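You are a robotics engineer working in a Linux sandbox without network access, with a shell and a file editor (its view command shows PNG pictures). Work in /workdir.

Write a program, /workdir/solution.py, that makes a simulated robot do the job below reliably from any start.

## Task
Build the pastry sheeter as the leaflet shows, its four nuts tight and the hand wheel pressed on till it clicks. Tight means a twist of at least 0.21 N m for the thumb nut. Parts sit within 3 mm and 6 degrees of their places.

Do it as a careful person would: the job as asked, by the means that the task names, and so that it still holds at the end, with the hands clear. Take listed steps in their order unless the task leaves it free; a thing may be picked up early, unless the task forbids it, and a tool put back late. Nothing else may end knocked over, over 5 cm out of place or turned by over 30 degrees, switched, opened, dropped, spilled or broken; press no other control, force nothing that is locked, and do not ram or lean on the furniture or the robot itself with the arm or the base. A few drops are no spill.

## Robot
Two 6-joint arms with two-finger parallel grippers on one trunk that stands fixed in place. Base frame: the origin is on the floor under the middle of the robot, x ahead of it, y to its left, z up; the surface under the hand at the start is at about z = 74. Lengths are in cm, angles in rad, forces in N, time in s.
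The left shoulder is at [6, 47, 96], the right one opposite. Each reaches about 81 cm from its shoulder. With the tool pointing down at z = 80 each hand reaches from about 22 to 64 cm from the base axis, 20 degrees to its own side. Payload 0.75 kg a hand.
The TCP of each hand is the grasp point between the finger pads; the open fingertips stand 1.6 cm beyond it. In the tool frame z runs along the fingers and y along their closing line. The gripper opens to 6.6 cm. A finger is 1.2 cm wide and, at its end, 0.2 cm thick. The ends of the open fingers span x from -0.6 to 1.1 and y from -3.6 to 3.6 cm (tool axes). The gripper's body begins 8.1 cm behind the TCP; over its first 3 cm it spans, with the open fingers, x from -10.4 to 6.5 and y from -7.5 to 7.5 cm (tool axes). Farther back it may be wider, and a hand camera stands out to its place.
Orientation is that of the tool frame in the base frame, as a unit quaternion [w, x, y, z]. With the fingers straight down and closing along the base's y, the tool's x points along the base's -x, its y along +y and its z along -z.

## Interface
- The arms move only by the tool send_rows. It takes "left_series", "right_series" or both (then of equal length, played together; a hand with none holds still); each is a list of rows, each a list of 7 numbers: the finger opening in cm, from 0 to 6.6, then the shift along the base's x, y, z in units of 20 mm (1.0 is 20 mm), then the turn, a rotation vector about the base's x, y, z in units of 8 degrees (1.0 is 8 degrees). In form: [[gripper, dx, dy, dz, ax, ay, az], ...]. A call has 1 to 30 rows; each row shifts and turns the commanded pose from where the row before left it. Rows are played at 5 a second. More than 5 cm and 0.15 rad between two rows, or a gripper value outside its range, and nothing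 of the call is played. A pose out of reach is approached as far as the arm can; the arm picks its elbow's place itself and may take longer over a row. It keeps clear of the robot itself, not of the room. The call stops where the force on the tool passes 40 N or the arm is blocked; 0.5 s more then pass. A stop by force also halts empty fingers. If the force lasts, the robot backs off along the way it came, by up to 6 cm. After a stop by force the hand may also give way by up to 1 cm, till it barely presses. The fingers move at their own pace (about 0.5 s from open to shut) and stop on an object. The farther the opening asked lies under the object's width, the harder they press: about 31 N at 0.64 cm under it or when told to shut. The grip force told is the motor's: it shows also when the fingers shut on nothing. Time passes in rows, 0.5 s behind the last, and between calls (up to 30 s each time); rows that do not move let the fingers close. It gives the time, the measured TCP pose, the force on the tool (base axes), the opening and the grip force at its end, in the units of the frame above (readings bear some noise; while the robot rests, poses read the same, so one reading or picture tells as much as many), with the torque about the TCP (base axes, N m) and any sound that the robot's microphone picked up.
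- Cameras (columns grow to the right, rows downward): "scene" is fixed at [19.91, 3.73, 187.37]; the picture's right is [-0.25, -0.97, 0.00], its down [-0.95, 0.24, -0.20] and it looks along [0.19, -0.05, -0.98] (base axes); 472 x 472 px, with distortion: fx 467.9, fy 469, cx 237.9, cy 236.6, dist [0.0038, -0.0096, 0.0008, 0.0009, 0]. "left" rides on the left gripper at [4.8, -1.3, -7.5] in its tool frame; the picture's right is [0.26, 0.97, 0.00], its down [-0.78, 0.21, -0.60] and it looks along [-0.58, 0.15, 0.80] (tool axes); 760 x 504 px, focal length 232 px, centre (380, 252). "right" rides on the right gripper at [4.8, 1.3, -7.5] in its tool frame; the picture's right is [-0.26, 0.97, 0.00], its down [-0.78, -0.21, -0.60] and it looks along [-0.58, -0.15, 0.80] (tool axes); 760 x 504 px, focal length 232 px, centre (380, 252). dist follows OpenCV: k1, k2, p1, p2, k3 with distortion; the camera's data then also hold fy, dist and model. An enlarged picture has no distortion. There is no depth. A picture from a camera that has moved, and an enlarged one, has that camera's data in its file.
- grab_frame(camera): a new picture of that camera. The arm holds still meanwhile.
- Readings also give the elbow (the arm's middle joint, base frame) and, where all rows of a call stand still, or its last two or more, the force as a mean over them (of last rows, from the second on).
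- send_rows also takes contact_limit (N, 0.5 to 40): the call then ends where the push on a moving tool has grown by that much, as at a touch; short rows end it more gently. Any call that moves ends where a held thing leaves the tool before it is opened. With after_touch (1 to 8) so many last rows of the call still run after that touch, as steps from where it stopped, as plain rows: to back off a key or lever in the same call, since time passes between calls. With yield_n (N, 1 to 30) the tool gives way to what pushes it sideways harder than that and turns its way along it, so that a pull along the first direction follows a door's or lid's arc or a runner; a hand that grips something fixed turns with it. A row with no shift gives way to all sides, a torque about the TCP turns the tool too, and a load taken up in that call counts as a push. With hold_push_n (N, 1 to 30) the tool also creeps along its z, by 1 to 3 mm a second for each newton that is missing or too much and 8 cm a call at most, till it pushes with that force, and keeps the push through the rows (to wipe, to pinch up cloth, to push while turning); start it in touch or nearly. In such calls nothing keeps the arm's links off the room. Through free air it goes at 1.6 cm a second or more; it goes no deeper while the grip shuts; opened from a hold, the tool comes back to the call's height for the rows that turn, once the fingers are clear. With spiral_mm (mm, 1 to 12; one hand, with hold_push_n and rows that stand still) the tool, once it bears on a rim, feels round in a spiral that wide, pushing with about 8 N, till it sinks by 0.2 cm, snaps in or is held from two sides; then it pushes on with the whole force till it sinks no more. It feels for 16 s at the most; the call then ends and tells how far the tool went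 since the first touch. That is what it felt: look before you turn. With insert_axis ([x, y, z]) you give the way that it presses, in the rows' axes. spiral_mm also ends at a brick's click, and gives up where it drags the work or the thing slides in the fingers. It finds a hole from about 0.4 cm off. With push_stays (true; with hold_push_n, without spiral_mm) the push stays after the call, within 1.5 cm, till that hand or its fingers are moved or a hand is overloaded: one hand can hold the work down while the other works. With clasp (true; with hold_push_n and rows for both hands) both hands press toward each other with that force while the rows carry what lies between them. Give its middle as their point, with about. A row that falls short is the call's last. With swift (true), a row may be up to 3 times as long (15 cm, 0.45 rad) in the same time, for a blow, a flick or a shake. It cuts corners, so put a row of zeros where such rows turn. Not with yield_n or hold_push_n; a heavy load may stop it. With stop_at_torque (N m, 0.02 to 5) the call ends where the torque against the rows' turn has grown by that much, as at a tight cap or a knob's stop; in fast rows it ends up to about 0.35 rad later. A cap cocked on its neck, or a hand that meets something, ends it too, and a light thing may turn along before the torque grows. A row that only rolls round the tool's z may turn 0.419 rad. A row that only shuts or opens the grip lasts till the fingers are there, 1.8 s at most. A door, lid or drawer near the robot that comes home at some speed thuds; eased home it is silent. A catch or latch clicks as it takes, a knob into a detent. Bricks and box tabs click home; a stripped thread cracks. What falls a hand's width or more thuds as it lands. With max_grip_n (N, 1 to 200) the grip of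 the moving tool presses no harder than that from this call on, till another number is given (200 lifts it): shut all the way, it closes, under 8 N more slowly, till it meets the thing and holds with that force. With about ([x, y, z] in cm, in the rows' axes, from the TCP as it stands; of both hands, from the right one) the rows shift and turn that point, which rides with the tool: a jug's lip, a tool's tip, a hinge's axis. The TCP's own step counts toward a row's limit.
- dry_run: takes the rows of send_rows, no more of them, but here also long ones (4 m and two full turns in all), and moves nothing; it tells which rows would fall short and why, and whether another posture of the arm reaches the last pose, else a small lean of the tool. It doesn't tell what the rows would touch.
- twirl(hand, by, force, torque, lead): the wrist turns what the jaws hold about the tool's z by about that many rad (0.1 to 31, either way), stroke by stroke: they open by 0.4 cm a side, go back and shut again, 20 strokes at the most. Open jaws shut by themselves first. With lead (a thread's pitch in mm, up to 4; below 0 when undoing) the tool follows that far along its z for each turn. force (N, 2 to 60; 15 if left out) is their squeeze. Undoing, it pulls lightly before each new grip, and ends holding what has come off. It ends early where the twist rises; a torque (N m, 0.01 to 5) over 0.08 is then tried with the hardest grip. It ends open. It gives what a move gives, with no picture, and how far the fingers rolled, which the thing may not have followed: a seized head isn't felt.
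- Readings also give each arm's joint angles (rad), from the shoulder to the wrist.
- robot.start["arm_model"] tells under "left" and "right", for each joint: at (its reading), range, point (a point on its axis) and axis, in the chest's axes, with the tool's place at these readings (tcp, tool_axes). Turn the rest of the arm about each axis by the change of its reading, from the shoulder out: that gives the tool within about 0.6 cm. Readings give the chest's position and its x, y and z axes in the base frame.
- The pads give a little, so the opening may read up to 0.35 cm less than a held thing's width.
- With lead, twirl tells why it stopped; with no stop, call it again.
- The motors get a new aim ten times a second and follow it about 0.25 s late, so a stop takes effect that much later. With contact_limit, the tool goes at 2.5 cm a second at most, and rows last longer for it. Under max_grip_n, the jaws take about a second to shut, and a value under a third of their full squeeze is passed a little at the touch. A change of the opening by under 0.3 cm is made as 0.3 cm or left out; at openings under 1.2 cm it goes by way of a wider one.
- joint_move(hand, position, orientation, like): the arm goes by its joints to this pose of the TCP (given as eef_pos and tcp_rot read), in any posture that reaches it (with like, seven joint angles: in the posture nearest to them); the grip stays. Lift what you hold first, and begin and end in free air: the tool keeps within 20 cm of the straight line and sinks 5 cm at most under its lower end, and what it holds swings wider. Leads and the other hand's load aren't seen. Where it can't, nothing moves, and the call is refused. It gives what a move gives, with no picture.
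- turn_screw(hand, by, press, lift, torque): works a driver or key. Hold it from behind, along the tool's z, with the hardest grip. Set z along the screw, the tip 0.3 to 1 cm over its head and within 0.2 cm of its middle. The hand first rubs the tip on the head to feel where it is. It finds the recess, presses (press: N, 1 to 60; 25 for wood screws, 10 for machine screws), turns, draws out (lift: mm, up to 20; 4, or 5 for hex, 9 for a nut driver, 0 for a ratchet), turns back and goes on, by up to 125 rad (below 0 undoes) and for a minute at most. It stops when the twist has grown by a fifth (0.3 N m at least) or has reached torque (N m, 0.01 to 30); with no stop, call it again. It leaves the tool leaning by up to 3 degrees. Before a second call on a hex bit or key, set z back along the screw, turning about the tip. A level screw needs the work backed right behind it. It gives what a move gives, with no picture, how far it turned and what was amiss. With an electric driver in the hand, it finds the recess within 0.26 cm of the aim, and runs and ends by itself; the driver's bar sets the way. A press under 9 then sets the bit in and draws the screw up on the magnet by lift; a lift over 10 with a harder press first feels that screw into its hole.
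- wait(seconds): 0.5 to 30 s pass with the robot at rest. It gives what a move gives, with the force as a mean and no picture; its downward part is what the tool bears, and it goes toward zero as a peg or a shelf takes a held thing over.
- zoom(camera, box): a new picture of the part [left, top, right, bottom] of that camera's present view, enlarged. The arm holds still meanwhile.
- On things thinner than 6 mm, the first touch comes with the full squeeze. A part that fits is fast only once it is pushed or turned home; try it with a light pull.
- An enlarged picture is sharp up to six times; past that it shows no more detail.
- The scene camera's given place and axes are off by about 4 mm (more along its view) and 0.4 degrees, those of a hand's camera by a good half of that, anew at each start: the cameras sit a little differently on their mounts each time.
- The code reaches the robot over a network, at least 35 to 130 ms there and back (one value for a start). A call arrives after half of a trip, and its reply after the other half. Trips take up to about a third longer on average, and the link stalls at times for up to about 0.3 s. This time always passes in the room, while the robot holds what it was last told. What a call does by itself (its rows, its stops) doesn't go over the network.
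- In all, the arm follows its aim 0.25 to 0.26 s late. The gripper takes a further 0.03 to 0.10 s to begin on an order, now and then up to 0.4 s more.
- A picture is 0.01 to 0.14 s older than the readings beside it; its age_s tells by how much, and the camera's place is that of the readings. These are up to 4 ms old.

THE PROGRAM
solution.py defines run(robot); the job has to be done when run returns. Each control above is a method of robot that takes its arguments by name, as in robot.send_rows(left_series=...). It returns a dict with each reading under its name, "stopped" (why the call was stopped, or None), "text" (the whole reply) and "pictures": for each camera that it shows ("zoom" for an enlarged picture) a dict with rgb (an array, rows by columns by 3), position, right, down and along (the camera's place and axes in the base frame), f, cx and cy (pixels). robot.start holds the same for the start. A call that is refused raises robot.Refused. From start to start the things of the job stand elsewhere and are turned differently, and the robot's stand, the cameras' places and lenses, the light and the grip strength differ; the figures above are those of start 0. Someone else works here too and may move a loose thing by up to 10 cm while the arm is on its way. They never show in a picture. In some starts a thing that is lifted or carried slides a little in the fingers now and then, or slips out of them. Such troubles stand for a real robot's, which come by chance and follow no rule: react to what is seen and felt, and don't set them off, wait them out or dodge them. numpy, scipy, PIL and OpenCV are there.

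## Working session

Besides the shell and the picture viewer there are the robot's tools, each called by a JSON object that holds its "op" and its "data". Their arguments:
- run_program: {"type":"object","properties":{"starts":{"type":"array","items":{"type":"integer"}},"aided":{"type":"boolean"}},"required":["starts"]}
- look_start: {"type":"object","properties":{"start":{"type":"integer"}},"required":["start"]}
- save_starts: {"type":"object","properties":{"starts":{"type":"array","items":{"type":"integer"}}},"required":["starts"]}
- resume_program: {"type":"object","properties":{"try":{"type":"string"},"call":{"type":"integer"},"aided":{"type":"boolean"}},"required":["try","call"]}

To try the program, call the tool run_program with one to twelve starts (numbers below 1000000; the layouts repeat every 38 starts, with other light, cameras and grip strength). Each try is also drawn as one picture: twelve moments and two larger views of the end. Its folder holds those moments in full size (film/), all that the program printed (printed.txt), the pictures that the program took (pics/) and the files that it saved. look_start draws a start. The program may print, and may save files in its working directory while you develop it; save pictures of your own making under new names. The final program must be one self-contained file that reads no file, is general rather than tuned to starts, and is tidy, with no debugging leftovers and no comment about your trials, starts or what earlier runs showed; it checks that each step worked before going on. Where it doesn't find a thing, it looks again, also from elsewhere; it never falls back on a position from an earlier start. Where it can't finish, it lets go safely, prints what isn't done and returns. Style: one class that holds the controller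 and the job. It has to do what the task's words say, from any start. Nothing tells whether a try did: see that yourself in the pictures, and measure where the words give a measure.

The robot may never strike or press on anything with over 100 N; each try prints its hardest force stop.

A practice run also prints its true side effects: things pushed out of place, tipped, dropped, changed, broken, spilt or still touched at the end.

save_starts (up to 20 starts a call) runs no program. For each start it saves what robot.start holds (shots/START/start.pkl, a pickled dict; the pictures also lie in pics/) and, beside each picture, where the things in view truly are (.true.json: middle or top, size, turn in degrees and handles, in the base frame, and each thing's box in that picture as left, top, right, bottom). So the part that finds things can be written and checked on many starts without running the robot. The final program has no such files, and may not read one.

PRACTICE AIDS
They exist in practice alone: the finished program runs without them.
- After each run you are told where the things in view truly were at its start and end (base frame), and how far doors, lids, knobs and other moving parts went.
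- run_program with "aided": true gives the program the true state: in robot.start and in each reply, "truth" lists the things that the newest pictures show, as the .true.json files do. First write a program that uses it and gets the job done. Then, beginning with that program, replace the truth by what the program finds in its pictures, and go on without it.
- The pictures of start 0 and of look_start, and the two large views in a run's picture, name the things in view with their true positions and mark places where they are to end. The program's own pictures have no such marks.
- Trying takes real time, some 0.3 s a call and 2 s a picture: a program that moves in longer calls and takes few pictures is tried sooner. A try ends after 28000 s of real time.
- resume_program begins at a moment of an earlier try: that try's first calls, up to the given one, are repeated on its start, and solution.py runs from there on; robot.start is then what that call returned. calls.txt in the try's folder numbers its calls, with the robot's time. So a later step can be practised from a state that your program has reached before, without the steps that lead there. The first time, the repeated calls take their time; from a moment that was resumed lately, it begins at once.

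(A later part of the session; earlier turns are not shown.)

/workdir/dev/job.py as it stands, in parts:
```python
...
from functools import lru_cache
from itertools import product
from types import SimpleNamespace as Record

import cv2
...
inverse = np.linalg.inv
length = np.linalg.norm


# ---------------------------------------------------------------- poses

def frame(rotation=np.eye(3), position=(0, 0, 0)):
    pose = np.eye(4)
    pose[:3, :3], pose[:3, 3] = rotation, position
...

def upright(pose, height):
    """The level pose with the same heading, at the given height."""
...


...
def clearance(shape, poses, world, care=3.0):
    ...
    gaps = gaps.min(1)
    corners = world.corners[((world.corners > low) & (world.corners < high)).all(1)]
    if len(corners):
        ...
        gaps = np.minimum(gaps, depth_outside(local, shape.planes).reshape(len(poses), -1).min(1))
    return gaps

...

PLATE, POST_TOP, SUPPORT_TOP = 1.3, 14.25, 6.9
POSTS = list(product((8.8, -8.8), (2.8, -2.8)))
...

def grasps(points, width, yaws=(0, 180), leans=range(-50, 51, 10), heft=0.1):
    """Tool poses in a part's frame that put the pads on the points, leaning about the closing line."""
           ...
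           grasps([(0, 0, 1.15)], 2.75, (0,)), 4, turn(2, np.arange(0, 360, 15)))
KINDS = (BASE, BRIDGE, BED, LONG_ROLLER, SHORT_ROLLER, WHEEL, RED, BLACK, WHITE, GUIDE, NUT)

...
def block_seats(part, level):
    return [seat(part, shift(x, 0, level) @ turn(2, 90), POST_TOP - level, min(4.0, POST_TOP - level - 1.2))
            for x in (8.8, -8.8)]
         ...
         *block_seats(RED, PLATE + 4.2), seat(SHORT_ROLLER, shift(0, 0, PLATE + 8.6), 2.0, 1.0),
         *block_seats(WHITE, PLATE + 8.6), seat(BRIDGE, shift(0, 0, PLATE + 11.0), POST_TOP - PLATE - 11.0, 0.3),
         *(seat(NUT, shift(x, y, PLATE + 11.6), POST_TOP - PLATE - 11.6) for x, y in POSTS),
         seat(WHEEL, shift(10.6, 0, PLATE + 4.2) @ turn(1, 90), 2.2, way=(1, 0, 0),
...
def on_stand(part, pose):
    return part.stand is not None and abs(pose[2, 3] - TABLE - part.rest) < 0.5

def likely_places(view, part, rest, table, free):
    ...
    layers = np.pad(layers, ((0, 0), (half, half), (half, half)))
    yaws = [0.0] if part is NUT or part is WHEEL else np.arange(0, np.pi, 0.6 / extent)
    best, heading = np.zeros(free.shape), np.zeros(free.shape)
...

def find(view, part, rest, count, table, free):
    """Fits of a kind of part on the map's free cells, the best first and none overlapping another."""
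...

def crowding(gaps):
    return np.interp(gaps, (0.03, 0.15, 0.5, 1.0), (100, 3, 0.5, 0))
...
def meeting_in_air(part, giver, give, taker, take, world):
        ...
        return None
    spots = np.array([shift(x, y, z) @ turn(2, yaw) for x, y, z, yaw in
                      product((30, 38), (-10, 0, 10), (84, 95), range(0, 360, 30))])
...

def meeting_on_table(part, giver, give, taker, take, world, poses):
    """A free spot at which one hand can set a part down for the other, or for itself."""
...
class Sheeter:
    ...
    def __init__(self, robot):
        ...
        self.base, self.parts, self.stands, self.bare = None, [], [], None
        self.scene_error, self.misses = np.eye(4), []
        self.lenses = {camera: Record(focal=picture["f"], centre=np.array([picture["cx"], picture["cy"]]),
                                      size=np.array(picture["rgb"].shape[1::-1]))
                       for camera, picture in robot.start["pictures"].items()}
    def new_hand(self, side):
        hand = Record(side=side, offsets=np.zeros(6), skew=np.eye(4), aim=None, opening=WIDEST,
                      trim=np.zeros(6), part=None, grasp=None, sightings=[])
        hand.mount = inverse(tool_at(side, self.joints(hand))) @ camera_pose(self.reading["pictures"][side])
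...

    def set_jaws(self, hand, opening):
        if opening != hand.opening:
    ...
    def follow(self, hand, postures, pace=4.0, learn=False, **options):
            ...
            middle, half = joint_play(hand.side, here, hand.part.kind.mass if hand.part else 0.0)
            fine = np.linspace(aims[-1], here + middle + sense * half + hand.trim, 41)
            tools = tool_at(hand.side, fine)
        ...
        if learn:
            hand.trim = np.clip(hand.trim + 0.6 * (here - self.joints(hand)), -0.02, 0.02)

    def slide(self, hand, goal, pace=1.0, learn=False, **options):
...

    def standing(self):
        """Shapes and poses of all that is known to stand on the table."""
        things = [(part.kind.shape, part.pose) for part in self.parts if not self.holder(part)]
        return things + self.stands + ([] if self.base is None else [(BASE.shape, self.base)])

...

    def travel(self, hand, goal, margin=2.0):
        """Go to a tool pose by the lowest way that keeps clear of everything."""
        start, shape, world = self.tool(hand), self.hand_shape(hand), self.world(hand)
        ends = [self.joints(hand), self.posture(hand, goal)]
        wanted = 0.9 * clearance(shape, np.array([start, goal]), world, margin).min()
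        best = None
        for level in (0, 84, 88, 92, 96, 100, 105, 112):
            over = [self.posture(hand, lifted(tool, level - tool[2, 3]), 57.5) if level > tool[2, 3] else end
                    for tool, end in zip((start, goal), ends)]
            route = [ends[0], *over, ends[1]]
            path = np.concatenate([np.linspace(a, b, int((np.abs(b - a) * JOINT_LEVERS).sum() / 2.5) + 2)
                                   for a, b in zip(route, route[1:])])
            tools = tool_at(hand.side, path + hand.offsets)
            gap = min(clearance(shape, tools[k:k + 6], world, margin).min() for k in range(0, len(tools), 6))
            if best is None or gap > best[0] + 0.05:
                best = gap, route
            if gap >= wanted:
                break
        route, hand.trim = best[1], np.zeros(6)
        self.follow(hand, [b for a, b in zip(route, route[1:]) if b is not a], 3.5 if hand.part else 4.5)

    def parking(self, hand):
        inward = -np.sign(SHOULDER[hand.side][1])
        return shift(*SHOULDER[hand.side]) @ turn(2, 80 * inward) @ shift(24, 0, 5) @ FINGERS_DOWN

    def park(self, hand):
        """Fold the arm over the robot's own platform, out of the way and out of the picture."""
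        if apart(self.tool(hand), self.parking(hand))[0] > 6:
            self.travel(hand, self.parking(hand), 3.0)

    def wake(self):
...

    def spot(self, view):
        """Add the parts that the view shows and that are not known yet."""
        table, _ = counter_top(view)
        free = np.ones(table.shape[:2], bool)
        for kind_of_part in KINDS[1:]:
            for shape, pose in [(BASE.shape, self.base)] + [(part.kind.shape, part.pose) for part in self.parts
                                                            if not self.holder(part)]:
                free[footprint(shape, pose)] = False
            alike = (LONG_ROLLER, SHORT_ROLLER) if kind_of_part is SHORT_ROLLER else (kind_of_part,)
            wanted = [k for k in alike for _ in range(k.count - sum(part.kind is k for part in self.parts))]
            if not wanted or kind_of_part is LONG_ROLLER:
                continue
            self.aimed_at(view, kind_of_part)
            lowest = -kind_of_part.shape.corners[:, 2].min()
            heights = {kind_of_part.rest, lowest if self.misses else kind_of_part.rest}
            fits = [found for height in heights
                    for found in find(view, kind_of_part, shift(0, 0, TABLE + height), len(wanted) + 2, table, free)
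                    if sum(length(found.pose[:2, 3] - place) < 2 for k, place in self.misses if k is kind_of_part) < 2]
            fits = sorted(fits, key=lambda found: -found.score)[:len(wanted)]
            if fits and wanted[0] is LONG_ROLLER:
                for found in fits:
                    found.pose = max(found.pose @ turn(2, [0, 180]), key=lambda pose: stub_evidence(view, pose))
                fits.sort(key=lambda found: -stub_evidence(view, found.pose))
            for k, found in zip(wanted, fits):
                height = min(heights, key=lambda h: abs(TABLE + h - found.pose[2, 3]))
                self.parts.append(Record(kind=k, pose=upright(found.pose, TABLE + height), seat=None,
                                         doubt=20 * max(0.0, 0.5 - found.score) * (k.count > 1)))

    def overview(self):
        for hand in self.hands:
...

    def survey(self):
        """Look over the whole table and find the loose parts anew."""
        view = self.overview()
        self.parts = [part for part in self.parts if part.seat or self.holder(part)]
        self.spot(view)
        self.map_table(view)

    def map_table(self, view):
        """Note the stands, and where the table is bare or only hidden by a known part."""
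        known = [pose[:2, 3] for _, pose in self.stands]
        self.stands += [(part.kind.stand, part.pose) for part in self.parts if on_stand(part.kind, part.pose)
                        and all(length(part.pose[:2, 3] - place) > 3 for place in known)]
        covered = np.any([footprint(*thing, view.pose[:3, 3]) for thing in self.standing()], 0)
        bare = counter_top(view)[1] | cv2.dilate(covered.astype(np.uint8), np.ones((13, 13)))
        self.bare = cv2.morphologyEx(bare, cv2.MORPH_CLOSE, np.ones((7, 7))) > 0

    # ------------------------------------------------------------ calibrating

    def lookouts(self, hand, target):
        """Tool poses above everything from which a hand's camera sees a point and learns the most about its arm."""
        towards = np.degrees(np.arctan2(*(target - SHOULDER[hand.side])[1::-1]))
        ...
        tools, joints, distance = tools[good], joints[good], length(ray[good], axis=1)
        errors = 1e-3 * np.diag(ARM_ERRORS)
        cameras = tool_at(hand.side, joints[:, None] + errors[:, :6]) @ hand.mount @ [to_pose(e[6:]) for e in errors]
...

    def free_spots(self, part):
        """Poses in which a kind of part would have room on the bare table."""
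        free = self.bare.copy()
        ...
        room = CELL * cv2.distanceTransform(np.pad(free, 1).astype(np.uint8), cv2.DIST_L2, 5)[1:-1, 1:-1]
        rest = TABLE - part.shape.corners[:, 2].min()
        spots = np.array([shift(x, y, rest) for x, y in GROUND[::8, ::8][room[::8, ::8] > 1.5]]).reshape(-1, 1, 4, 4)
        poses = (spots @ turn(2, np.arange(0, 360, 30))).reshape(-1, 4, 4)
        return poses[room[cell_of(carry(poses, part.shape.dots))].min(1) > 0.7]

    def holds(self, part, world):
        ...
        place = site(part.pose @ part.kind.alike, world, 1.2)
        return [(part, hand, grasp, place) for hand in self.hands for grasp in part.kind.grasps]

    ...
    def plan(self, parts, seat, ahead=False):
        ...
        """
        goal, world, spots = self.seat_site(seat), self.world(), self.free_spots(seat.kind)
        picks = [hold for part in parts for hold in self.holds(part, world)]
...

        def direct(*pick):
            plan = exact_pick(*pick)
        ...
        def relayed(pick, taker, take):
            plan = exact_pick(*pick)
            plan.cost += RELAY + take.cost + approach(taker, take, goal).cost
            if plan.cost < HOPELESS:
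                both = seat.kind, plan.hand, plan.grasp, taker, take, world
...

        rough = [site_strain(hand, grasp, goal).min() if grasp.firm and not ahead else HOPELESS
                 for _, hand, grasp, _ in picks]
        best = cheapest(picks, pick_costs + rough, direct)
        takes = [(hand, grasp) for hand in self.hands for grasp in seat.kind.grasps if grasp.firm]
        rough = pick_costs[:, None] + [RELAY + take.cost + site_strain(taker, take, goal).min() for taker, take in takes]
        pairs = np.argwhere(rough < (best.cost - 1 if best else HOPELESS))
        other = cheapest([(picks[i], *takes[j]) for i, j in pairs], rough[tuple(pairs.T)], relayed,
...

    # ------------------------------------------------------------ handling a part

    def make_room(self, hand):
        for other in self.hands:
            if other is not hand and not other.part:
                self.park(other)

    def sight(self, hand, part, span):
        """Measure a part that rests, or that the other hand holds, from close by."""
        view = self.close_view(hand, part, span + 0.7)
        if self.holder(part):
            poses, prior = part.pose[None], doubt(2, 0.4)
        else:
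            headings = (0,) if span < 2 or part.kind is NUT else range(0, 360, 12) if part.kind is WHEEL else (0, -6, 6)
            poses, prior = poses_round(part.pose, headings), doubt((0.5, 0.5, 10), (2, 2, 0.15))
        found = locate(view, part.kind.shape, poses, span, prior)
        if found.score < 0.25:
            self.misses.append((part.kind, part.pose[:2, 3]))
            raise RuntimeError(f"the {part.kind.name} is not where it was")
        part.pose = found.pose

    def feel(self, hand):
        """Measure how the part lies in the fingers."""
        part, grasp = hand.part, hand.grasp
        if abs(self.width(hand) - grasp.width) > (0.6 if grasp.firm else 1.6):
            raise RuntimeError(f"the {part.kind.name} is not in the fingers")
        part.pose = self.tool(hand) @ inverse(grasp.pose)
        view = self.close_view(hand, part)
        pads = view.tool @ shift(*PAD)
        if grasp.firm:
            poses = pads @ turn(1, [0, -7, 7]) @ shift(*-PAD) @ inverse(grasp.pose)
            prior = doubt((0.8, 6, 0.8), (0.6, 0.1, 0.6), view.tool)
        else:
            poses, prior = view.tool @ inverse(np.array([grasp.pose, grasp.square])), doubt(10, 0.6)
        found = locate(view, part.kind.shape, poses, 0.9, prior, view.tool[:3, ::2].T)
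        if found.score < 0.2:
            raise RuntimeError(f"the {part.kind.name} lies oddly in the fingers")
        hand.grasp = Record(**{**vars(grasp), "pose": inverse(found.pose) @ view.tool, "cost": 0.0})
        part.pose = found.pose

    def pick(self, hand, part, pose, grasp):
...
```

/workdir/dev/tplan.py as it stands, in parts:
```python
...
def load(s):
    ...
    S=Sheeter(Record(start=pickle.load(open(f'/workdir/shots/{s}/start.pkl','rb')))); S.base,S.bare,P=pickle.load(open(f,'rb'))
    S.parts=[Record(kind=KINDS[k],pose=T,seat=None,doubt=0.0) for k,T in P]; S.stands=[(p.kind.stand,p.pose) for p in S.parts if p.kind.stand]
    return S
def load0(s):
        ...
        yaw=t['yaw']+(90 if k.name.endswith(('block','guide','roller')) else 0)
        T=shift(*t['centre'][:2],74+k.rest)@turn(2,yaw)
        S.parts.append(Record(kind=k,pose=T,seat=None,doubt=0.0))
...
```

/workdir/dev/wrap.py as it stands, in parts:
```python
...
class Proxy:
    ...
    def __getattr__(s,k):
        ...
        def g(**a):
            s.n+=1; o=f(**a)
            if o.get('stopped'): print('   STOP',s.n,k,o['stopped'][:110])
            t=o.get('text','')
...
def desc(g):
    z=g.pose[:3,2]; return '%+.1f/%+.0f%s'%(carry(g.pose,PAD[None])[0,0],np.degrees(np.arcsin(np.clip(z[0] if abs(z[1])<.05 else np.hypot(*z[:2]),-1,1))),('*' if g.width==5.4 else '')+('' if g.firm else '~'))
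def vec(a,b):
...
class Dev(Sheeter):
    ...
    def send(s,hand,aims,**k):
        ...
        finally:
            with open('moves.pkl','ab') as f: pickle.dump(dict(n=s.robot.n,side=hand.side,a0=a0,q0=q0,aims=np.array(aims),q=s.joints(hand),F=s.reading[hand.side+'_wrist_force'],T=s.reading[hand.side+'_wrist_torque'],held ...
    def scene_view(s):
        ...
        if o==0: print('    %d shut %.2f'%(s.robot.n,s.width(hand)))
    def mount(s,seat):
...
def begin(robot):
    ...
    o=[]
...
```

```bash
cd /workdir && python - <<'E'
def sub(p,*pairs):
    s=open(p).read()
    for a,b in pairs:
        if isinstance(a,tuple):
            i=s.index(a[0]); j=s.index(a[1],i) if a[1] else len(s); s=s[:i]+b+s[j:]
        else:
            assert a in s,(p,a); s=s.replace(a,b)
    open(p,'w').write(s)
open('dev/sub.py','w').write('''def sub(p,*pairs):
    p='/workdir/src/'+p if '/' not in p else p
    s=open(p).read()
    for a,b in pairs:
        if isinstance(a,tuple):
            i=s.index(a[0]); j=s.index(a[1],i) if a[1] else len(s); s=s[:i]+b+s[j:]
        else:
            assert a in s,(p,a); s=s.replace(a,b)
    open(p,'w').write(s)
''')
sub('src/a_geometry.py',
 (("    corners = world.corners[((world","    return gaps"),'''    others = world.dots[((world.dots > low) & (world.dots < high)).all(1)]
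    if len(others):
        local = carry(inverse(poses), others)
        inside = ((local > shape.corners.min(0) - care) & (local < shape.corners.max(0) + care)).all(-1)
        if inside.any():
            np.minimum.at(gaps, np.nonzero(inside)[0], depth_outside(local[inside], shape.planes))
'''))
sub('src/b_sheeter.py',
 ("PLATE, POST_TOP, SUPPORT_TOP = 1.3, 14.25, 6.9","PLATE, SUPPORT_TOP, THREAD_FOOT, POST_TOP = 1.3, 6.9, 12.9, 14.25"),
 (("def grasps(points","KINDS = ("),'''def grasps(points, width, yaws=(0, 180), leans=range(-50, 51, 10), heft=0.1, stance=np.eye(4), final=True):
    """Tool poses in a part's frame that put the pads on the points, leaning about the closing line.

    The points are those of the part lying in the given stance.  Only a final grasp serves to mount it.
    """
    return [Record(pose=inverse(stance) @ shift(*point) @ turn(2, yaw) @ turn(1, lean) @ FINGERS_DOWN @ shift(*-PAD),
                   width=width, cost=heft * point[0] ** 2, square=None, final=final)
            for point, yaw, lean in product(points, yaws, leans)]


def askew(holds, axis, degrees, rise=0.0):
    """Grasps that meet a part at an angle.  They reach farther, but only serve to bring it nearer."""
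    turned = []
    for grasp, sign in product(holds, (1, -1)):
        pad = carry(grasp.pose, PAD[None])[0]
        pose = shift(*pad + rise * UP) @ turn(axis, sign * degrees) @ shift(*-pad) @ grasp.pose
        turned.append(Record(pose=pose, width=grasp.width + degrees / 25, cost=grasp.cost + 2 + degrees / 10,
                             square=grasp.pose, final=False))
    return turned


def lying(shape, roll):
    """The pose in which a shape rests with its middle over the origin, rolled about its length."""
    corners = carry(turn(0, roll), shape.corners[:16])
    return shift(*-corners[:, :2].mean(0), -corners[:, 2].min()) @ turn(0, roll)


def kind(name, shape, colour, holds, count=2, alike=turn(2, [0, 180]), headings=(0,), rolls=(0,), rescues=(),
         stand=None, mass=0.05):
    """A kind of part.

    alike are the turns that leave it the same, and headings those that leave only its outline the same.  Its first
    stance is the one in which it is laid out; rescues are further grasps for when it has fallen.
    """
    stances = [shift(0, 0, -stand.corners[:, 2].min())] if stand else []
    return Record(name=name, shape=shape, colour=colour, grasps=holds, count=count, alike=alike, headings=headings,
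                  stances=stances + [lying(shape, roll) for roll in rolls], rescues=list(rescues), stand=stand,
                  mass=mass)


def block_kind(colour, height, grooves):
    shape = bearing_block(height, grooves)
    points = [(x, 0, height - 1.0) for x in (-3.2, -1.6, 0, 1.6, 3.2)]
    middle = grasps(points[2:3], 2.0)
    rescues = grasps([(x, 0, 1.3) for x in (-3, -1.6, 1.6, 3)], height, stance=lying(shape, 90), final=False)
    rescues += grasps(points, 2.0, stance=lying(shape, 180), final=False)
    return kind(colour + " block", shape, colour, grasps(points, 2.0) + askew(middle, 0, 14) + askew(middle, 2, 25),
                rolls=(0, 90) if len(grooves) == 2 else (0, 90, -90, 180), rescues=rescues)


def roller_kind(name, stub):
    cradle = join(*(slab((x - 0.7, x + 0.7), (-3.8, 3.8), (-3.0, 0.8)) for x in (8.4, -8.4)))
    ends = (0,) if stub > 9.8 else (0, 180)
    alike = np.array([turn(2, end) @ turn(0, roll) for end in ends for roll in range(0, 360, 10)])
    holds = grasps([(x, 0, 0.25) for x in (-3, -1.5, 0, 1.5, 3)], 4.0, heft=0.4)
    return kind(name, roller(stub), "steel", holds, 1, alike, stand=cradle, mass=0.3)


def guide_kind():
    shape = drilled((5.4, 1.4, 1.8), [(1.5, 0), (-1.5, 0)], 0.38)
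    middle = grasps([(0, 0, 1.2)], 1.4)
    holds = grasps([(x, 0, 1.2) for x in (-1.5, 0, 1.5)], 1.4) + grasps([(0, 0, 1.2)], 5.4, (90, 270))
    return kind("dough guide", shape, "yellow", holds + askew(middle, 0, 15, 0.3) + askew(middle, 2, 30), rolls=(0, 90),
                rescues=grasps([(0, -0.35, 1.15)], 5.4, (90, 270), stance=lying(shape, 90)))


BASE = kind("base", sheeter_base(), "green", [], 1, turn(2, [0]), (0, 180))
BRIDGE = kind("bridge plate", join(drilled((20.0, 8.0, 0.6), POSTS, 0.48), box((-3.9, 3.9), (-0.75, 0.75), (0.6, 3.0))),
              "green", grasps([(x, 0, 1.8) for x in (-2.4, -1.2, 0, 1.2, 2.4)], 1.5, heft=0.4), 1, mass=0.2)
BED = kind("dough bed", drilled((14.8, 5.8, 0.5), list(product((6, -6), (1.5, -1.5))), 0.38), "steel",
           grasps([(x, 0, 0.35) for x in (-4.5, -3, -1.5, 0, 1.5, 3, 4.5)], 5.8, heft=0.25), mass=0.1,
           rescues=grasps([(x, 0, 0.95) for x in (-3, -1.5, 0, 1.5, 3)], 5.8, leans=range(-20, 21, 10), heft=0.5),
           stand=join(slab((-4.8, 4.8), (-4.5, 4.5), (-1.15, -0.7)),
                      *(slab((x - 0.7, x + 0.7), (-4.5, 4.5), (-1.15, 0)) for x in (4, -4))))
LONG_ROLLER, SHORT_ROLLER = roller_kind("long-axle roller", 12.8), roller_kind("short-axle roller", 9.8)
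WHEEL = kind("hand wheel", join(rod((0, 0, 0), 2, 3.5, (0, 0.7)), rod((0, 0, 0), 2, 1.16, (0.7, 2.7)),
                                rod((2.65, 0, 0), 2, 0.66, (0.7, 5.0), weight=2)), "black",
             grasps([(0, 0, 1.9)], 2.3, range(0, 360, 15), range(-60, 61, 10)), 1, turn(2, [0]),
             range(0, 360, 12), mass=0.1)
BLACK, RED, WHITE = block_kind("black", 4.2, [4.2]), block_kind("red", 4.4, [0, 4.4]), block_kind("white", 2.4, [0])
GUIDE = guide_kind()
NUT = kind("thumb nut", join(rod((0, 0, 0), 2, 1.37, (0, 1.5)), ring((0, 0, 1.5), 2, 0.49, weight=2)), "yellow",
           grasps([(0, 0, 1.15)], 2.75, (0,)), 4, turn(2, np.arange(0, 360, 15)), rolls=(0, 90), mass=0.0)
'''),
 ("min(4.0, POST_TOP - level - 1.2))","min(4.0, THREAD_FOOT - level - 0.6))"),
 ("seat(BRIDGE, shift(0, 0, PLATE + 11.0), POST_TOP - PLATE - 11.0, 0.3)","seat(BRIDGE, shift(0, 0, PLATE + 11.0), POST_TOP - PLATE - 11.0)"),
 ("seat(NUT, shift(x, y, PLATE + 11.6), POST_TOP - PLATE - 11.6)","seat(NUT, shift(x, y, THREAD_FOOT), POST_TOP - THREAD_FOOT)"))
sub('src/c_vision.py',
 ("abs(pose[2, 3] - TABLE - part.rest) < 0.5","abs(pose[2, 3] - TABLE - part.stances[0][2, 3]) < 0.5"),
 ("yaws = [0.0] if part is NUT or part is WHEEL else","yaws = [0.0] if (part is NUT or part is WHEEL) and rest[2, 2] > 0.9 else"))
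sub('src/d_planning.py',
 (("    spots = np.array([shift(x, y, z) @ turn(2, yaw)","def meeting_on_table"),'''    turns, gaps = part.alike[gaps >= 1.0], gaps[gaps >= 1.0]
    takes = turns @ take.pose
    tilts = np.array([pointing_down(give.pose[:3, 2] + tool[:3, 2]) for tool in takes])
    spots = np.array([shift(x, y, z) @ turn(2, yaw) for x, y, z, yaw in
                      product((30, 38), (-10, 0, 10), (86, 96), range(0, 360, 20))])
    poses = spots[:, None] @ tilts
    costs = (strain(giver, poses @ give.pose) + strain(taker, poses @ takes) + 3 * (2.0 - gaps)
             + (poses[..., 2, 3] - 86) / 10)

    def exact(k, j):
        gap = min(clearance(shape, np.array([poses[k, j] @ local]), world)[0] for shape, local in (
            (part.shape, np.eye(4)), (gripper(WIDEST), give.pose), (gripper(WIDEST), takes[j])))
        return Record(cost=costs[k, j] + np.interp(gap, (1, 3), (100, 0)), pose=poses[k, j], taker=taker, take=take,
                      turn=turns[j])

    return cheapest(list(enumerate(costs.argmin(1))), costs.min(1), exact)


'''))
sub('src/a_geometry.py',
 ("def upright(pose, height):",'''def pointing_down(direction):
    """The smallest turn that makes a direction point down."""
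    axis = np.cross(direction, -UP) + (1e-9, 0, 0)
    return to_pose(np.r_[axis / length(axis) * np.arctan2(length(axis), -direction[2]), 0, 0, 0])


def upright(pose, height):'''))
sub('src/e_motion.py',
 ("""opening=WIDEST,
                      trim=np.zeros(6), part=None""","""opening=WIDEST,
                      way_out=UP, part=None"""),
 (" + sense * half + hand.trim, 41)"," + sense * half, 41)"),
 ("            hand.trim = np.clip(hand.trim + 0.6 * (here - self.joints(hand)), -0.02, 0.02)\n",
  "            hand.aim = hand.aim - 0.6 * np.clip(here - self.joints(hand), -0.5 / JOINT_LEVERS, 0.5 / JOINT_LEVERS)\n"),
 (("    def travel(self","    def parking"),'''    def travel(self, hand, goal, margin=2.0):
        """Go to a tool pose by the lowest way that keeps clear of everything: straight up, across, and down."""
        start, shape, world = self.tool(hand), self.hand_shape(hand), self.world(hand)
        ends = clearance(shape, np.array([start, goal]), world, margin)

        def gap(postures):
            tools = tool_at(hand.side, postures + hand.offsets)
            return min(clearance(shape, tools[k:k + 6], world, margin).min() for k in range(0, len(tools), 6))

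        def climb(tool, level):
            rise = max(level - tool[2, 3], 0)
            limit = max(58.0, joints_for(hand.side, tool)[1])
            return self.posture(hand, lifted(tool, np.linspace(0, rise, int(np.ceil(rise / 3)) + 1)), limit)

        best = Record(spare=-np.inf)
        for level in (0, 84, 88, 92, 96, 100, 105, 112):
            up, down = climb(start, level), climb(goal, level)
            across = np.linspace(up[-1], down[-1], int((np.abs(up[-1] - down[-1]) * JOINT_LEVERS).sum() / 2.5) + 2)
            spare = min(gap(across) - 0.9 * margin, gap(up) - 0.7 * ends[0] + 0.3, gap(down) - 0.7 * ends[1] + 0.3)
            if spare > best.spare + 0.05:
                best = Record(spare=spare, legs=(up[1:], across[-1:], down[-2::-1]))
            if spare >= 0:
                break
        if best.spare < 0.2 - 0.9 * margin:
            raise RuntimeError(f"the {hand.side} arm has no clear way")
        for leg in best.legs:
            if len(leg):
                self.follow(hand, leg, 3.5 if hand.part else 4.5)

'''))
sub('src/f_looking.py',
 (("    def spot(self, view)","    def overview"),'''    def spot(self, view):
        """Add the parts that the view shows and that are not known yet."""
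        table, _ = counter_top(view)
        for sought in KINDS[1:]:
            alike = (LONG_ROLLER, SHORT_ROLLER) if sought is SHORT_ROLLER else (sought,)
            wanted = [k for k in alike for _ in range(k.count - sum(part.kind is k for part in self.parts))]
            if not wanted or sought is LONG_ROLLER:
                continue
            free = ~np.any([footprint(shape, pose) for shape, pose in self.standing(stands=False)], 0)
            self.aimed_at(view, sought)
            fallen = any(k in self.fallen for k in wanted)
            fits = [(found, stance) for stance in sought.stances[:None if fallen else 1]
                    for found in find(view, sought, shift(0, 0, TABLE) @ stance, len(wanted) + 2, table, free)
                    if sum(length(found.pose[:2, 3] - place) < 2 for k, place in self.misses if k in alike) < 2]
            places = []
            for found, stance in sorted(fits, key=lambda both: -both[0].score):
                pose = upright(found.pose @ inverse(stance), TABLE) @ stance
                if len(places) < len(wanted) and all(length(pose[:2, 3] - other[:2, 3]) > 2 for other, _ in places):
                    places.append((pose, found.score))
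            if wanted[0] is LONG_ROLLER:
                places = [(max(pose @ turn(2, [0, 180]), key=lambda end: stub_evidence(view, end)), score)
                          for pose, score in places]
                places.sort(key=lambda place: -stub_evidence(view, place[0]))
            self.parts += [Record(kind=k, pose=pose, seat=None, unsure=fallen, doubt=20 * max(0.0, 0.5 - score))
                           for k, (pose, score) in zip(wanted, places)]

'''),
 (("    def survey(self)","    def map_table"),'''    def survey(self):
        """Look over the whole table, forget the parts that are gone from their places, and find the missing ones."""
        view = self.overview()
        table, _ = counter_top(view)
        for part in self.loose():
            found = recognise(self.aimed_at(view, part), part.kind, part.pose, table)
            view.blockers = sketch()
            if found.score < 0.25 and found.seen > 0.6 * len(visible_edges(view, part.kind.shape, part.pose).points):
                self.forget(part)
        self.spot(view)
        self.map_table(view)

    def loose(self):
        return [part for part in self.parts if not (part.seat or self.holder(part))]

    def forget(self, part):
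        self.parts = [other for other in self.parts if other is not part]

'''))
sub('src/e_motion.py',
 ("self.scene_error, self.misses = np.eye(4), []","self.scene_error, self.misses, self.fallen = np.eye(4), [], []"),
 ("    def standing(self):","    def standing(self, stands=True):"),
 ("return things + self.stands + (","return things + self.stands * stands + ("))
sub('src/b_sheeter.py',("from","from")) if 0 else None
sub('src/a_geometry.py',("from types import SimpleNamespace as Record\n",""),
 ("length = np.linalg.norm\n",'''length = np.linalg.norm


class Record(SimpleNamespace):
    """Named fields; a record is equal only to itself."""
    __eq__, __ne__, __hash__ = object.__eq__, object.__ne__, object.__hash__
'''),("from itertools import product\n","from itertools import product\nfrom types import SimpleNamespace\n"))
E
./mk.sh; python -c "
import sys; sys.path.insert(0,'dev')
from job import *
print([len(k.grasps)+len(k.rescues) for k in KINDS]); print(np.round(BLACK.stances[1],2), np.round(NUT.stances[1],2), SHORT_ROLLER.stances[0][2,3],SHORT_ROLLER.stances[1][2,3], BED.stances[0][2,3]); print(BLACK in [RED,WHITE])"
```

```text
[0, 110, 204, 110, 110, 312, 396, 396, 396, 198, 11]
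[[ 1.   0.   0.   0. ]
 [ 0.   0.  -1.   2.1]
 [ 0.   1.   0.   1. ]
 [ 0.   0.   0.   1. ]] [[ 1.    0.    0.    0.  ]
 [ 0.    0.   -1.    0.75]
 [ 0.    1.    0.    1.37]
 [ 0.    0.    0.    1.  ]] 3.0 2.0 1.15
False
```

```bash
cd /workdir && python - <<'E'
import sys; sys.path.insert(0,'dev')
from sub import sub
sub('a_geometry.py',("from types import SimpleNamespace\n","from types import SimpleNamespace as Record\n"),
 (("\n\nclass Record","\n\n# ------"),""))
sub('e_motion.py',("[], []\n        self.lenses","[], set()\n        self.lenses"),
 ('''    def set_jaws(self''','''    def seek(self, hand, way, force=6):
        """Press against the way out and feel round in a spiral until the held part sinks."""
        self.reading = self.robot.send_rows(**{hand.side + "_series": [[hand.opening, 0, 0, 0, 0, 0, 0]] * 2},
                                            hold_push_n=force, spiral_mm=4, insert_axis=(-way).tolist())
        hand.aim = self.joints(hand)

    def set_jaws(self'''))
sub('f_looking.py',("any(k in self.fallen for k in wanted)","any(k.name in self.fallen for k in wanted)"),
 ("for k, place in self.misses if k in alike) < 2]","for name, place in self.misses\n                           if name in [k.name for k in alike]) < 2]"),
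 ("        for part in self.loose():\n","        self.watch_base(view)\n        for part in [part for part in self.loose() if part.pose[2, 3] < TABLE + 4.6]:\n"),
 ('''    def loose(self):''','''    def sweep(self, sought):
        """Look for a kind of part with the hands' cameras, first round the machine."""
        targets = [np.array([x, y, TABLE]) for x, y in product((28, 42, 56), range(-52, 45, 16))]
        for target in sorted(targets, key=lambda target: length(target - self.base[:3, 3])):
            hand = min(self.hands, key=lambda hand: length(target - SHOULDER[hand.side]))
            if self.look_from_above(hand, target):
                self.spot(self.hand_view(hand, target + rectangle((-12, 12), (-12, 12), 0)))
            if any(part.kind is sought for part in self.loose()):
                return

    def look_from_above(self, hand, target):
        """Bring a hand's camera close over a point; False if the arm cannot."""
        tools, distances = vantages(hand, target)
        if len(tools):
            self.make_room(hand)
            self.travel(hand, tools[np.argmin(distances + strain(hand, tools))], 4.0)
        return len(tools) > 0

    def machine(self):
        """The base with all that is mounted on it, in the base's frame."""
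        return join(BASE.shape, *(moved(part.kind.shape, part.seat.pose) for part in self.parts if part.seat))

    def move_base(self, pose):
        self.base = upright(pose, TABLE)
        for part in self.parts:
            part.pose = self.base @ part.seat.pose if part.seat else part.pose

    def watch_base(self, view):
        """Follow the base if the overview shows it somewhere else."""
        view.blockers = sketch()
        near = locate(view, self.machine(), self.base[None], 1.0, ON_TABLE)
        far = locate(view, self.machine(), poses_round(self.base, range(-30, 31, 6)), 11.0, ON_TABLE)
        found = far if far.score > near.score + 0.05 else near
        if apart(found.pose, self.base)[0] > 1.5:
            self.move_base(found.pose)

    def measure_base(self):
        """Measure the machine's place from close by."""
        hand = min(self.hands, key=lambda hand: length(self.base[:3, 3] - SHOULDER[hand.side]) + 30 * bool(hand.part))
        if self.look_from_above(hand, self.base[:3, 3] + 4 * UP):
            view = self.aimed_at(self.hand_view(hand, carry(self.base, BASE.shape.corners), 3.0))
            found = locate(view, BASE.shape, poses_round(self.base, (0, -3, 3)), 2.0, doubt((0.3, 0.3, 3), (1, 1, 0.1)))
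            distance, angle = apart(upright(found.pose, TABLE), self.base)
            if found.score > 0.3 and (distance > 0.2 or angle > 0.6):
                self.move_base(found.pose)

    def loose(self):'''),
 (("        \"\"\"Tool poses above everything from which","        errors = 1e-3"),'''        """The vantages of a point from which a hand learns the most about its arm."""
        tools, distance = vantages(hand, target)
        joints = joints_for(hand.side, tools)[0]
'''))
sub('d_planning.py',("def crowding(gaps):",'''def vantages(hand, target):
    """Tool poses above everything from which a hand's camera sees a point, and the camera's distances from it."""
    towards = np.degrees(np.arctan2(*(target - SHOULDER[hand.side])[1::-1]))
    spots = np.array([shift(*target[:2], z) @ turn(2, towards + side) @ shift(-back, 0, 0) @ turn(2, -side)
                      for z, side, back in product((94, 99), (-50, 0, 50), (0, 7, 14, 21))])
    leans = turn(0, [-25, 0, 25])[:, None, None] @ turn(1, [0, -15, -30])[:, None] @ turn(2, np.arange(0, 360, 30))
    tools = (spots[:, None] @ leans.reshape(-1, 4, 4) @ FINGERS_DOWN).reshape(-1, 4, 4)
    ray = carry(inverse(tools @ hand.mount), target[None])[:, 0]
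    good = ((strain(hand, tools) < 3) & (joints_for(hand.side, tools)[1] < 57) & (np.abs(ray[:, 0]) < 0.6 * ray[:, 2])
            & (np.abs(ray[:, 1] + 0.2 * ray[:, 2]) < 0.3 * ray[:, 2]) & (carry(tools, BULK)[..., 2].min(1) > 94))
    return tools[good], length(ray[good], axis=1)


def crowding(gaps):'''))
sub('g_choosing.py',
 ('''    def free_spots(self, part):
        """Poses in which a kind of part would have room on the bare table."""''','''    def free_spots(self, part, stance):
        """Poses in which a kind of part would have room on the bare table."""'''),
 (("        rest = TABLE - part.shape","        return poses[room"),'''        spots = np.array([shift(x, y, TABLE) for x, y in GROUND[::8, ::8][room[::8, ::8] > 1.5]]).reshape(-1, 1, 4, 4)
        poses = (spots @ turn(2, np.arange(0, 360, 30)) @ stance).reshape(-1, 4, 4)
'''),
 ("        return [(part, hand, grasp, place) for hand in self.hands for grasp in part.kind.grasps]",
  "        rescues = part.kind.rescues if part.kind.name in self.fallen else []\n        return [(part, hand, grasp, place) for hand in self.hands for grasp in part.kind.grasps + rescues]"),
 ("self.free_spots(seat.kind)","self.free_spots(seat.kind, np.eye(4))"),
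 ("if grasp.firm and not ahead","if grasp.final and not ahead"),("if grasp.firm]","if grasp.final]"),
 ("            plan.cost += RELAY + take.cost + approach(taker, take, goal).cost\n",
  "            plan.cost += RELAY + take.cost + min(approach(taker, take, goal).cost, detour(plan.grasp))\n"),
 ("        def direct(*pick):",'''        def detour(grasp):
            """What it costs if the next grasp only stands a fallen part up."""
            return 3 * RELAY if grasp.square is None and not grasp.final else HOPELESS

        def direct(*pick):'''),
 ("        rough = pick_costs[:, None] + [RELAY + take.cost + site_strain(taker, take, goal).min() for taker, take in takes]\n",
  "        rough = (pick_costs[:, None] + [RELAY + take.cost for _, take in takes]\n                 + np.minimum.outer([detour(pick[2]) for pick in picks], [site_strain(*take, goal).min() for take in takes]))\n"))
open('src/h_job.py','w').write('''
    # ------------------------------------------------------------ handling a part

    def make_room(self, hand):
        for other in self.hands:
            if other is not hand and not other.part:
                self.park(other)

    def lose(self, part, why):
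        """Forget a part that is not where it should be."""
        self.misses.append((part.kind.name, part.pose[:2, 3]))
        self.forget(part)
        raise RuntimeError(f"the {part.kind.name} {why}")

    def sight(self, hand, part, span):
        """Measure a part that rests, or that the other hand holds, from close by."""
        view, shape = self.close_view(hand, part, span + 0.7), part.kind.shape
        if self.holder(part):
            found = locate(view, shape, part.pose[None], span, doubt(2, 0.4))
            if found.score < 0.3:
                raise RuntimeError(f"the {part.kind.name} is not to be seen in the other hand")
        else:
            headings = (0,) if span < 2 else range(0, 360, 12) if part.kind is WHEEL else (0, -6, 6)
            found = make_out(view, part.kind, part.pose, span) if part.unsure else locate(
                view, shape, poses_round(part.pose, headings), span, doubt((0.5, 0.5, 10), (2, 2, 0.15)))
            if found.score < 0.4:
                self.lose(part, "is not where it was")
        part.pose, part.unsure, part.doubt = found.pose, False, 0.0

    def grips(self, hand, grasp):
        return abs(self.width(hand) - grasp.width) < (0.6 if grasp.square is None else 1.6) and self.width(hand) > 0.5

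    def feel(self, hand):
        """Measure how the part lies in the fingers."""
        part, grasp = hand.part, hand.grasp
        if not self.grips(hand, grasp):
            raise RuntimeError(f"the {part.kind.name} is not in the fingers")
        part.pose = self.tool(hand) @ inverse(grasp.pose)
        for span, tilts in ((0.9, [0, -7, 7]), (2.5, range(-35, 36, 7))):
            view = self.close_view(hand, part, span + 0.6)
            if grasp.square is None:
                poses = view.tool @ shift(*PAD) @ turn(1, tilts) @ shift(*-PAD) @ inverse(grasp.pose)
                prior = doubt((0.8, 6, 0.8), (0.6, 0.1, 0.6), view.tool)
            else:
                poses, prior = view.tool @ inverse(np.array([grasp.pose, grasp.square])), doubt(10, 0.6)
            found = locate(view, part.kind.shape, poses, span, prior, view.tool[:3, ::2].T)
            if found.score > (0.45 if span < 1 else 0.3):
                hand.grasp = Record(**{**vars(grasp), "pose": inverse(found.pose) @ view.tool, "cost": 0.0})
                part.pose = found.pose
                return
        raise RuntimeError(f"the {part.kind.name} lies oddly in the fingers")

    def pick(self, hand, part, pose, grasp):
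        """Take a part from where it rests, or from the other hand; pose is the one that the grasp refers to.

        If the part lies otherwise than was thought, it is left for a new choice of grasp.
        """
        part.pose, giver = pose, self.holder(part)
        way = -(pose @ grasp.pose)[:3, 2] if giver else UP
        self.make_room(hand)
        self.set_jaws(hand, spread_for(grasp, 1.2))
        self.travel(hand, lifted(pose @ grasp.pose, 5.0, way))
        hand.way_out = way
        self.sight(hand, part, 1.0 if giver else 3.0)
        if not giver and (np.array(apart(pose, part.pose)) > (1.5, 8)).any():
            return
        self.slide(hand, lifted(part.pose @ grasp.pose, 2.6, way), learn=True)
        self.sight(hand, part, 0.6)
        tool = part.pose @ grasp.pose
        self.settle(hand, lifted(tool, 2.0, way), 0.12, way)
        self.slide(hand, lifted(tool, 0.5, way))
        if apart(self.tool(hand), tool)[0] > 1.1:
            raise RuntimeError(f"the fingers do not get round the {part.kind.name}")
        self.settle(hand, tool, 0.1, way)
        self.set_jaws(hand, 0.0)
        if not self.grips(hand, grasp):
            self.set_jaws(hand, spread_for(grasp, 1.2))
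            if not giver:
                self.fallen.add(part.kind.name)
                self.lose(part, "was not between the fingers")
            raise RuntimeError(f"the fingers missed the {part.kind.name}")
        hand.part, hand.grasp = part, Record(**{**vars(grasp), "pose": inverse(part.pose) @ self.tool(hand)})
        hand.way_out = UP
        if giver:
            self.let_go(giver, -self.tool(giver)[:3, 2], 5.0, 1.2)
        else:
            self.slide(hand, lifted(self.tool(hand), 3.0), 1.5)
        self.feel(hand)

    def let_go(self, hand, way, rise, slack):
        tool, grasp = self.tool(hand), hand.grasp
        hand.part = hand.grasp = None
        self.set_jaws(hand, spread_for(grasp, slack))
        self.slide(hand, lifted(tool, rise, way), 1.5)

    def set_down(self, hand, pose, measure=True):
        """Put the held part on the table."""
        self.make_room(hand)
        part = hand.part
        self.travel(hand, lifted(pose @ hand.grasp.pose, 3.0))
        if measure:
            self.feel(hand)
        tool = pose @ hand.grasp.pose
        self.slide(hand, lifted(tool, 0.6), learn=measure)
        self.slide(hand, lifted(tool, 0.05))
        part.pose, part.unsure = pose, not measure or hand.grasp.square is not None
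        self.let_go(hand, UP, 4.0, 0.8)

    def put_away(self, hand):
        """Put the held part on the nearest free spot, in whichever stance suits the grasp."""
        held = hand.part.kind
        stance = min(held.stances[bool(held.stand):], key=lambda stance: (stance @ hand.grasp.pose)[2, 2])
        poses = self.free_spots(held, stance)
        costs = strain(hand, poses @ hand.grasp.pose) + length(poses[:, :3, 3] - self.tool(hand)[:3, 3], axis=1) / 10
        way = approach(hand, hand.grasp, site(poses[np.argsort(costs)[:40:5]], self.world(), 0.8))
        if way.pose is None:
            raise RuntimeError(f"there is no room for the {held.name}")
        self.fallen.add(held.name)
        self.set_down(hand, way.pose, measure=False)

    def hand_over(self, hand, meeting):
        self.make_room(hand)
        self.travel(hand, meeting.pose @ hand.grasp.pose)
        self.feel(hand)
        self.pick(meeting.taker, hand.part, hand.part.pose @ meeting.turn, meeting.take)

    # ------------------------------------------------------------ mounting a part

    def line_up(self, hand, seat):
        """Bring the held part to just before its seat; returns the tool's pose for the part seated, and the fall."""
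        self.make_room(hand)
        place = self.seat_site(seat)
        way = approach(hand, hand.grasp, place)
        local = inverse(self.base) @ way.pose
        self.travel(hand, lifted(way.pose @ hand.grasp.pose, seat.entry + 1.5, place.way))
        hand.way_out = place.way
        for _ in range(3):
            base = self.sight_base(hand, 0.3, doubt((0.05, 0.05, 0.06), 0.025))
            if base.score < 0.2:
                raise RuntimeError("the base is not where it was")
            self.feel(hand)
            tool = base.pose @ local @ hand.grasp.pose
            error = step_between(self.tool(hand), tool)
            self.slide(hand, lifted(tool, seat.entry + 0.8, place.way), learn=True)
            if length(np.cross(error[3:], place.way)) < 0.4 and length(error[:3]) < 0.04:
                break
        self.settle(hand, lifted(tool, seat.entry + 0.25, place.way), way=place.way)
        return tool, way.fall

    def height_over(self, hand, tool):
        return (self.tool(hand) - tool)[:3, 3] @ hand.way_out

    def lower(self, hand, tool, entry, end):
        """Move the held part along its pins to a height over its seat, feeling for the holes where it bears."""
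        searches = 0
        while self.height_over(hand, tool) > end + 0.2:
            height = self.height_over(hand, tool)
            goal = max(height - (0.9 if height > entry - 2 else 2.5), end - 0.1)
            self.slide(hand, lifted(tool, goal, hand.way_out), 0.6)
            if self.height_over(hand, tool) > goal + 0.3:
                if searches == 3:
                    raise RuntimeError(f"the {hand.part.kind.name} does not go on")
                self.seek(hand, hand.way_out)
                searches += 1

    def insert(self, hand, seat):
        """Lower the held part over its pins, and let go."""
        part = hand.part
        tool, fall = self.line_up(hand, seat)
        self.lower(hand, tool, seat.entry, fall)
        part.pose, part.seat = self.base @ seat.pose, seat
        self.let_go(hand, UP, max(4.0, seat.entry + 1 - self.height_over(hand, tool)), 0.6)
        self.check_seated(hand, part)

    def check_seated(self, hand, part):
        """A part that stayed above its seat counts as loose again, where it is."""
        heights = np.arange(0, part.seat.entry + 0.5, 0.5)
        poses = lifted(part.pose, heights, self.base[:3, :3] @ part.seat.way)
        view = self.aimed_at(self.hand_view(hand, carry(poses[[0, -1]], part.kind.shape.corners).reshape(-1, 3)), part)
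        found = locate(view, part.kind.shape, poses, 0.3, doubt(3, 0.4))
        if found.score < 0.3:
            self.fallen.add(part.kind.name)
            self.lose(part, "is not on its seat")
        if found.pose[2, 3] - part.pose[2, 3] > 0.25 or (np.array(apart(found.pose, part.pose)) > (0.45, 5)).any():
            part.pose, part.seat = found.pose, None

    def mount(self, seat):
        """Bring a part to its seat, by way of another grasp if need be."""
        for _ in range(10):
            if any(part.seat is seat for part in self.parts):
                return
            held = [hand.part for hand in self.hands if hand.part]
            if not held and not any(part.kind is seat.kind for part in self.loose()):
                self.sweep(seat.kind)
            parts = held or [part for part in self.loose() if part.kind is seat.kind]
            plan = self.plan(parts, seat) if parts and parts[0].kind is seat.kind else None
            if plan is None and held:
                self.put_away(self.holder(held[0]))
            elif plan is None:
                raise RuntimeError(f"no {seat.kind.name} is within reach")
            elif not held:
                self.pick(plan.hand, plan.part, plan.pose, plan.grasp)
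            elif plan.meeting and plan.meeting.taker:
                self.hand_over(plan.hand, plan.meeting)
            elif plan.meeting:
                self.set_down(plan.hand, plan.meeting.pose)
            else:
                self.insert(plan.hand, seat)
        raise RuntimeError(f"the {seat.kind.name} does not get to its place")

    def fetch_ahead(self):
        """Bring nearer the parts that the growing machine would put out of reach."""
        for part in self.loose():
            seat = [seat for seat in SEATS if seat.kind is part.kind][-1]
            if part.kind.stand or self.pick_cost(part, self.machine_before(seat)) <= self.pick_cost(part, self.world()) + 4:
                continue
            for _ in range(4):
                plan = self.plan([part], seat, ahead=True)
                if plan and self.holder(part):
                    self.set_down(plan.hand, plan.meeting.pose)
                    break
                if plan:
                    self.pick(plan.hand, part, plan.pose, plan.grasp)
            if self.holder(part):
                self.put_away(self.holder(part))

    # ------------------------------------------------------------ the job

    def recover(self):
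        """Draw the hands back, take stock of what they hold, and look at everything again."""
        for hand in self.hands:
            if hand.part and self.width(hand) < 0.5:
                self.fallen.add(hand.part.kind.name)
                self.forget(hand.part)
                hand.part = hand.grasp = None
        for hand in sorted(self.hands, key=lambda hand: bool(hand.part)):
            if self.tool(hand)[2, 3] < 98:
                self.slide(hand, lifted(self.tool(hand), 4.0, hand.way_out))
            hand.way_out = UP
        for hand in self.hands:
            try:
                if hand.part:
                    self.feel(hand)
            except RuntimeError:
                self.put_away(hand)
        self.survey()
        self.measure_base()

    def persist(self, step, *arguments):
        """Do a step, and try again after each trouble."""
        for attempt in range(7):
            try:
                if attempt:
                    self.recover()
                return step(*arguments)
            except RuntimeError as trouble:
                reason = trouble
                print("trouble:", reason)
        raise RuntimeError(reason)
''')
sub('c_vision.py',("def find(view, part, rest",'''def make_out(view, part, pose, span):
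    """Fit a part that lies near a pose in any of its stances, or leans on something there."""
    middle = carry(pose, part.shape.corners[:16]).mean(0)
    place = upright(frame(pose[:3, :3], middle), TABLE)
    headings = range(0, 360, 12) if part is WHEEL or part is NUT else (0, -8, 8)
    fits = [locate(view, part.shape, poses_round(place, headings) @ stance, span, doubt((1, 1, 10), (2, 2, 0.2)))
            for stance in part.stances]
    best = max(fits, key=lambda found: found.score)
    leans = [turn(0, roll) @ turn(1, pitch) for roll, pitch in product((0, -20, 20, -40, 40), (0, -12, 12))]
    for stance in part.stances if best.score < 0.6 else []:
        found = locate(view, part.shape, lifted(place, 0.5) @ leans @ stance, span, doubt(12, 1.0), tries=6)
        found.score -= 0.08
        best = max(best, found, key=lambda found: found.score)
    return best


def find(view, part, rest'''))
sub('/workdir/dev/wrap.py',("if g.firm else","if g.final else"),(",trim=hand.trim.copy()",""),
 ("    def mount(s,seat):\n        save(s,'s%d'%[x is seat for x in SEATS].index(True)); return super().mount(seat)",
  """    def mount(s,seat):
        save(s,'s%d'%[x is seat for x in SEATS].index(True)); return super().mount(seat)
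    def seek(s,hand,way,*a):
        t=s.tool(hand); super().seek(hand,way,*a); print('    %d SEEK %s %s'%(s.robot.n,(step_between(t,s.tool(hand))[3:]*10).round(1),np.degrees(step_between(t,s.tool(hand))[:3]).round(1)))
    def recover(s):
        s.log('RECOVER',[s.width(h) for h in s.hands]); super().recover(); save(s,'rec')
    def move_base(s,p):
        s.log('MOVEBASE',vec(s.base,p)); super().move_base(p)"""),
 ("o['stopped'][:110]","o['stopped'][:100]"))
E
./mk.sh; rm dev/resume.txt; cat > solution.py <<'E'
import sys; sys.path.insert(0,'/workdir/dev')
from wrap import *
def run(robot):
    s,resumed=begin(robot)
    try:
        if not resumed:
            s.wake(); s.find_base(); s.calibrate(); s.survey(); save(s,'surveyed')
            s.persist(s.fetch_ahead)
        for seat in SEATS[:13]:
            if any(p.seat is seat for p in s.parts): continue
            s.persist(s.mount,seat)
        save(s,'end'); s.log('DONE')
    except Exception: traceback.print_exc(file=sys.stdout)
E
cp solution.py dev/main_flow.py
sed -i 's/74+k.rest)/74)@k.stances[0]/; s/doubt=0.0)/doubt=0.0,unsure=False)/g' dev/tplan.py; python dev/tplan.py 5 19; python -m pyflakes dev/job.py 2>&1 | head
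```

```text
5 37s dobe 18 l-1.5/+10 >Ar-4.5/+50 | dobe 18 l-1.5/+20 >Ar+4.5/-40 f0.6 | loro 7 r+0.0/-20 f3.0 | thnu 8 l+0.0/+30 | hawh 8 r+0.0/+30
19 17s dobe 8 l-1.5/+20 | blbl 12 r+0.0/-10 >Tr+0.0/-10 | loro 8 l-1.5/+20 f3.0 | whbl 17 r+0.0/+14 >Tr+0.0/+14 | thnu 12 r+0.0/+30 | hawh 7 r+0.0/+30
python3.13: No module named pyflakes
```

```bash
cd /workdir && cat > /tmp/t.py <<'E'
import sys; sys.path.insert(0,'/workdir/dev')
from wrap import *
import glob
S=restore(Record(start=None,Refused=None),sorted(glob.glob('runs/017_start5/state*'))[-1])
M=moves('runs/017_start5/moves.pkl'); h=S.hands[1]; m=M[-1]
W=moved(BASE.shape,S.base); print(S.base[:3,3])
g=[g for g in BED.grasps if desc(g)=='-4.5/+50']
T=tool_at('right',m['aims']+h.offsets)[-8:]
print(clearance(gripper(5.8),T,W))
for gg in g:
    P=T@inverse(gg.pose); print(P[-1,:3,3],P[-1,2,2],clearance(BED.shape,P,W))
print(carry(inverse(T[-1]),carry(S.base,np.array([(x,y,14.25) for x,y in POSTS]))))
print(carry(inverse(tool_at('right',m['q']+h.offsets)),carry(S.base,np.array([(x,y,14.25) for x,y in POSTS]))), m['F'])
E
python /tmp/t.py; ls runs/017_start5/film | tail -2;  python dev/mont.py 2 1 runs/017_start5/film/1[01]_*.png
```

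```text
[ 41.86 -17.77  74.  ]
[ 3.    3.    3.    3.    1.09 -0.29  0.03  0.03]
[ 47.44 -21.14  78.87] -0.17514347312346012 [ 3.    3.    2.96  2.6   1.73 -0.45 -2.52 -2.52]
[ 47.5  -17.77  82.89] 0.9999902480649104 [3.   3.   3.   3.   0.71 0.79 0.88 0.88]
[[ 1.29 -2.8  -5.65]
 [ 1.25 -8.4  -5.66]
 [12.59 -2.92  7.85]
 [12.54 -8.52  7.84]]
[[-1.98 -3.02 -3.77]
 [-2.21 -8.61 -3.87]
 [ 8.72 -3.7  10.18]
 [ 8.48 -9.29 10.09]] [-4.2, -1.3, 0.4]
10_125s.png
11_140s.png
```

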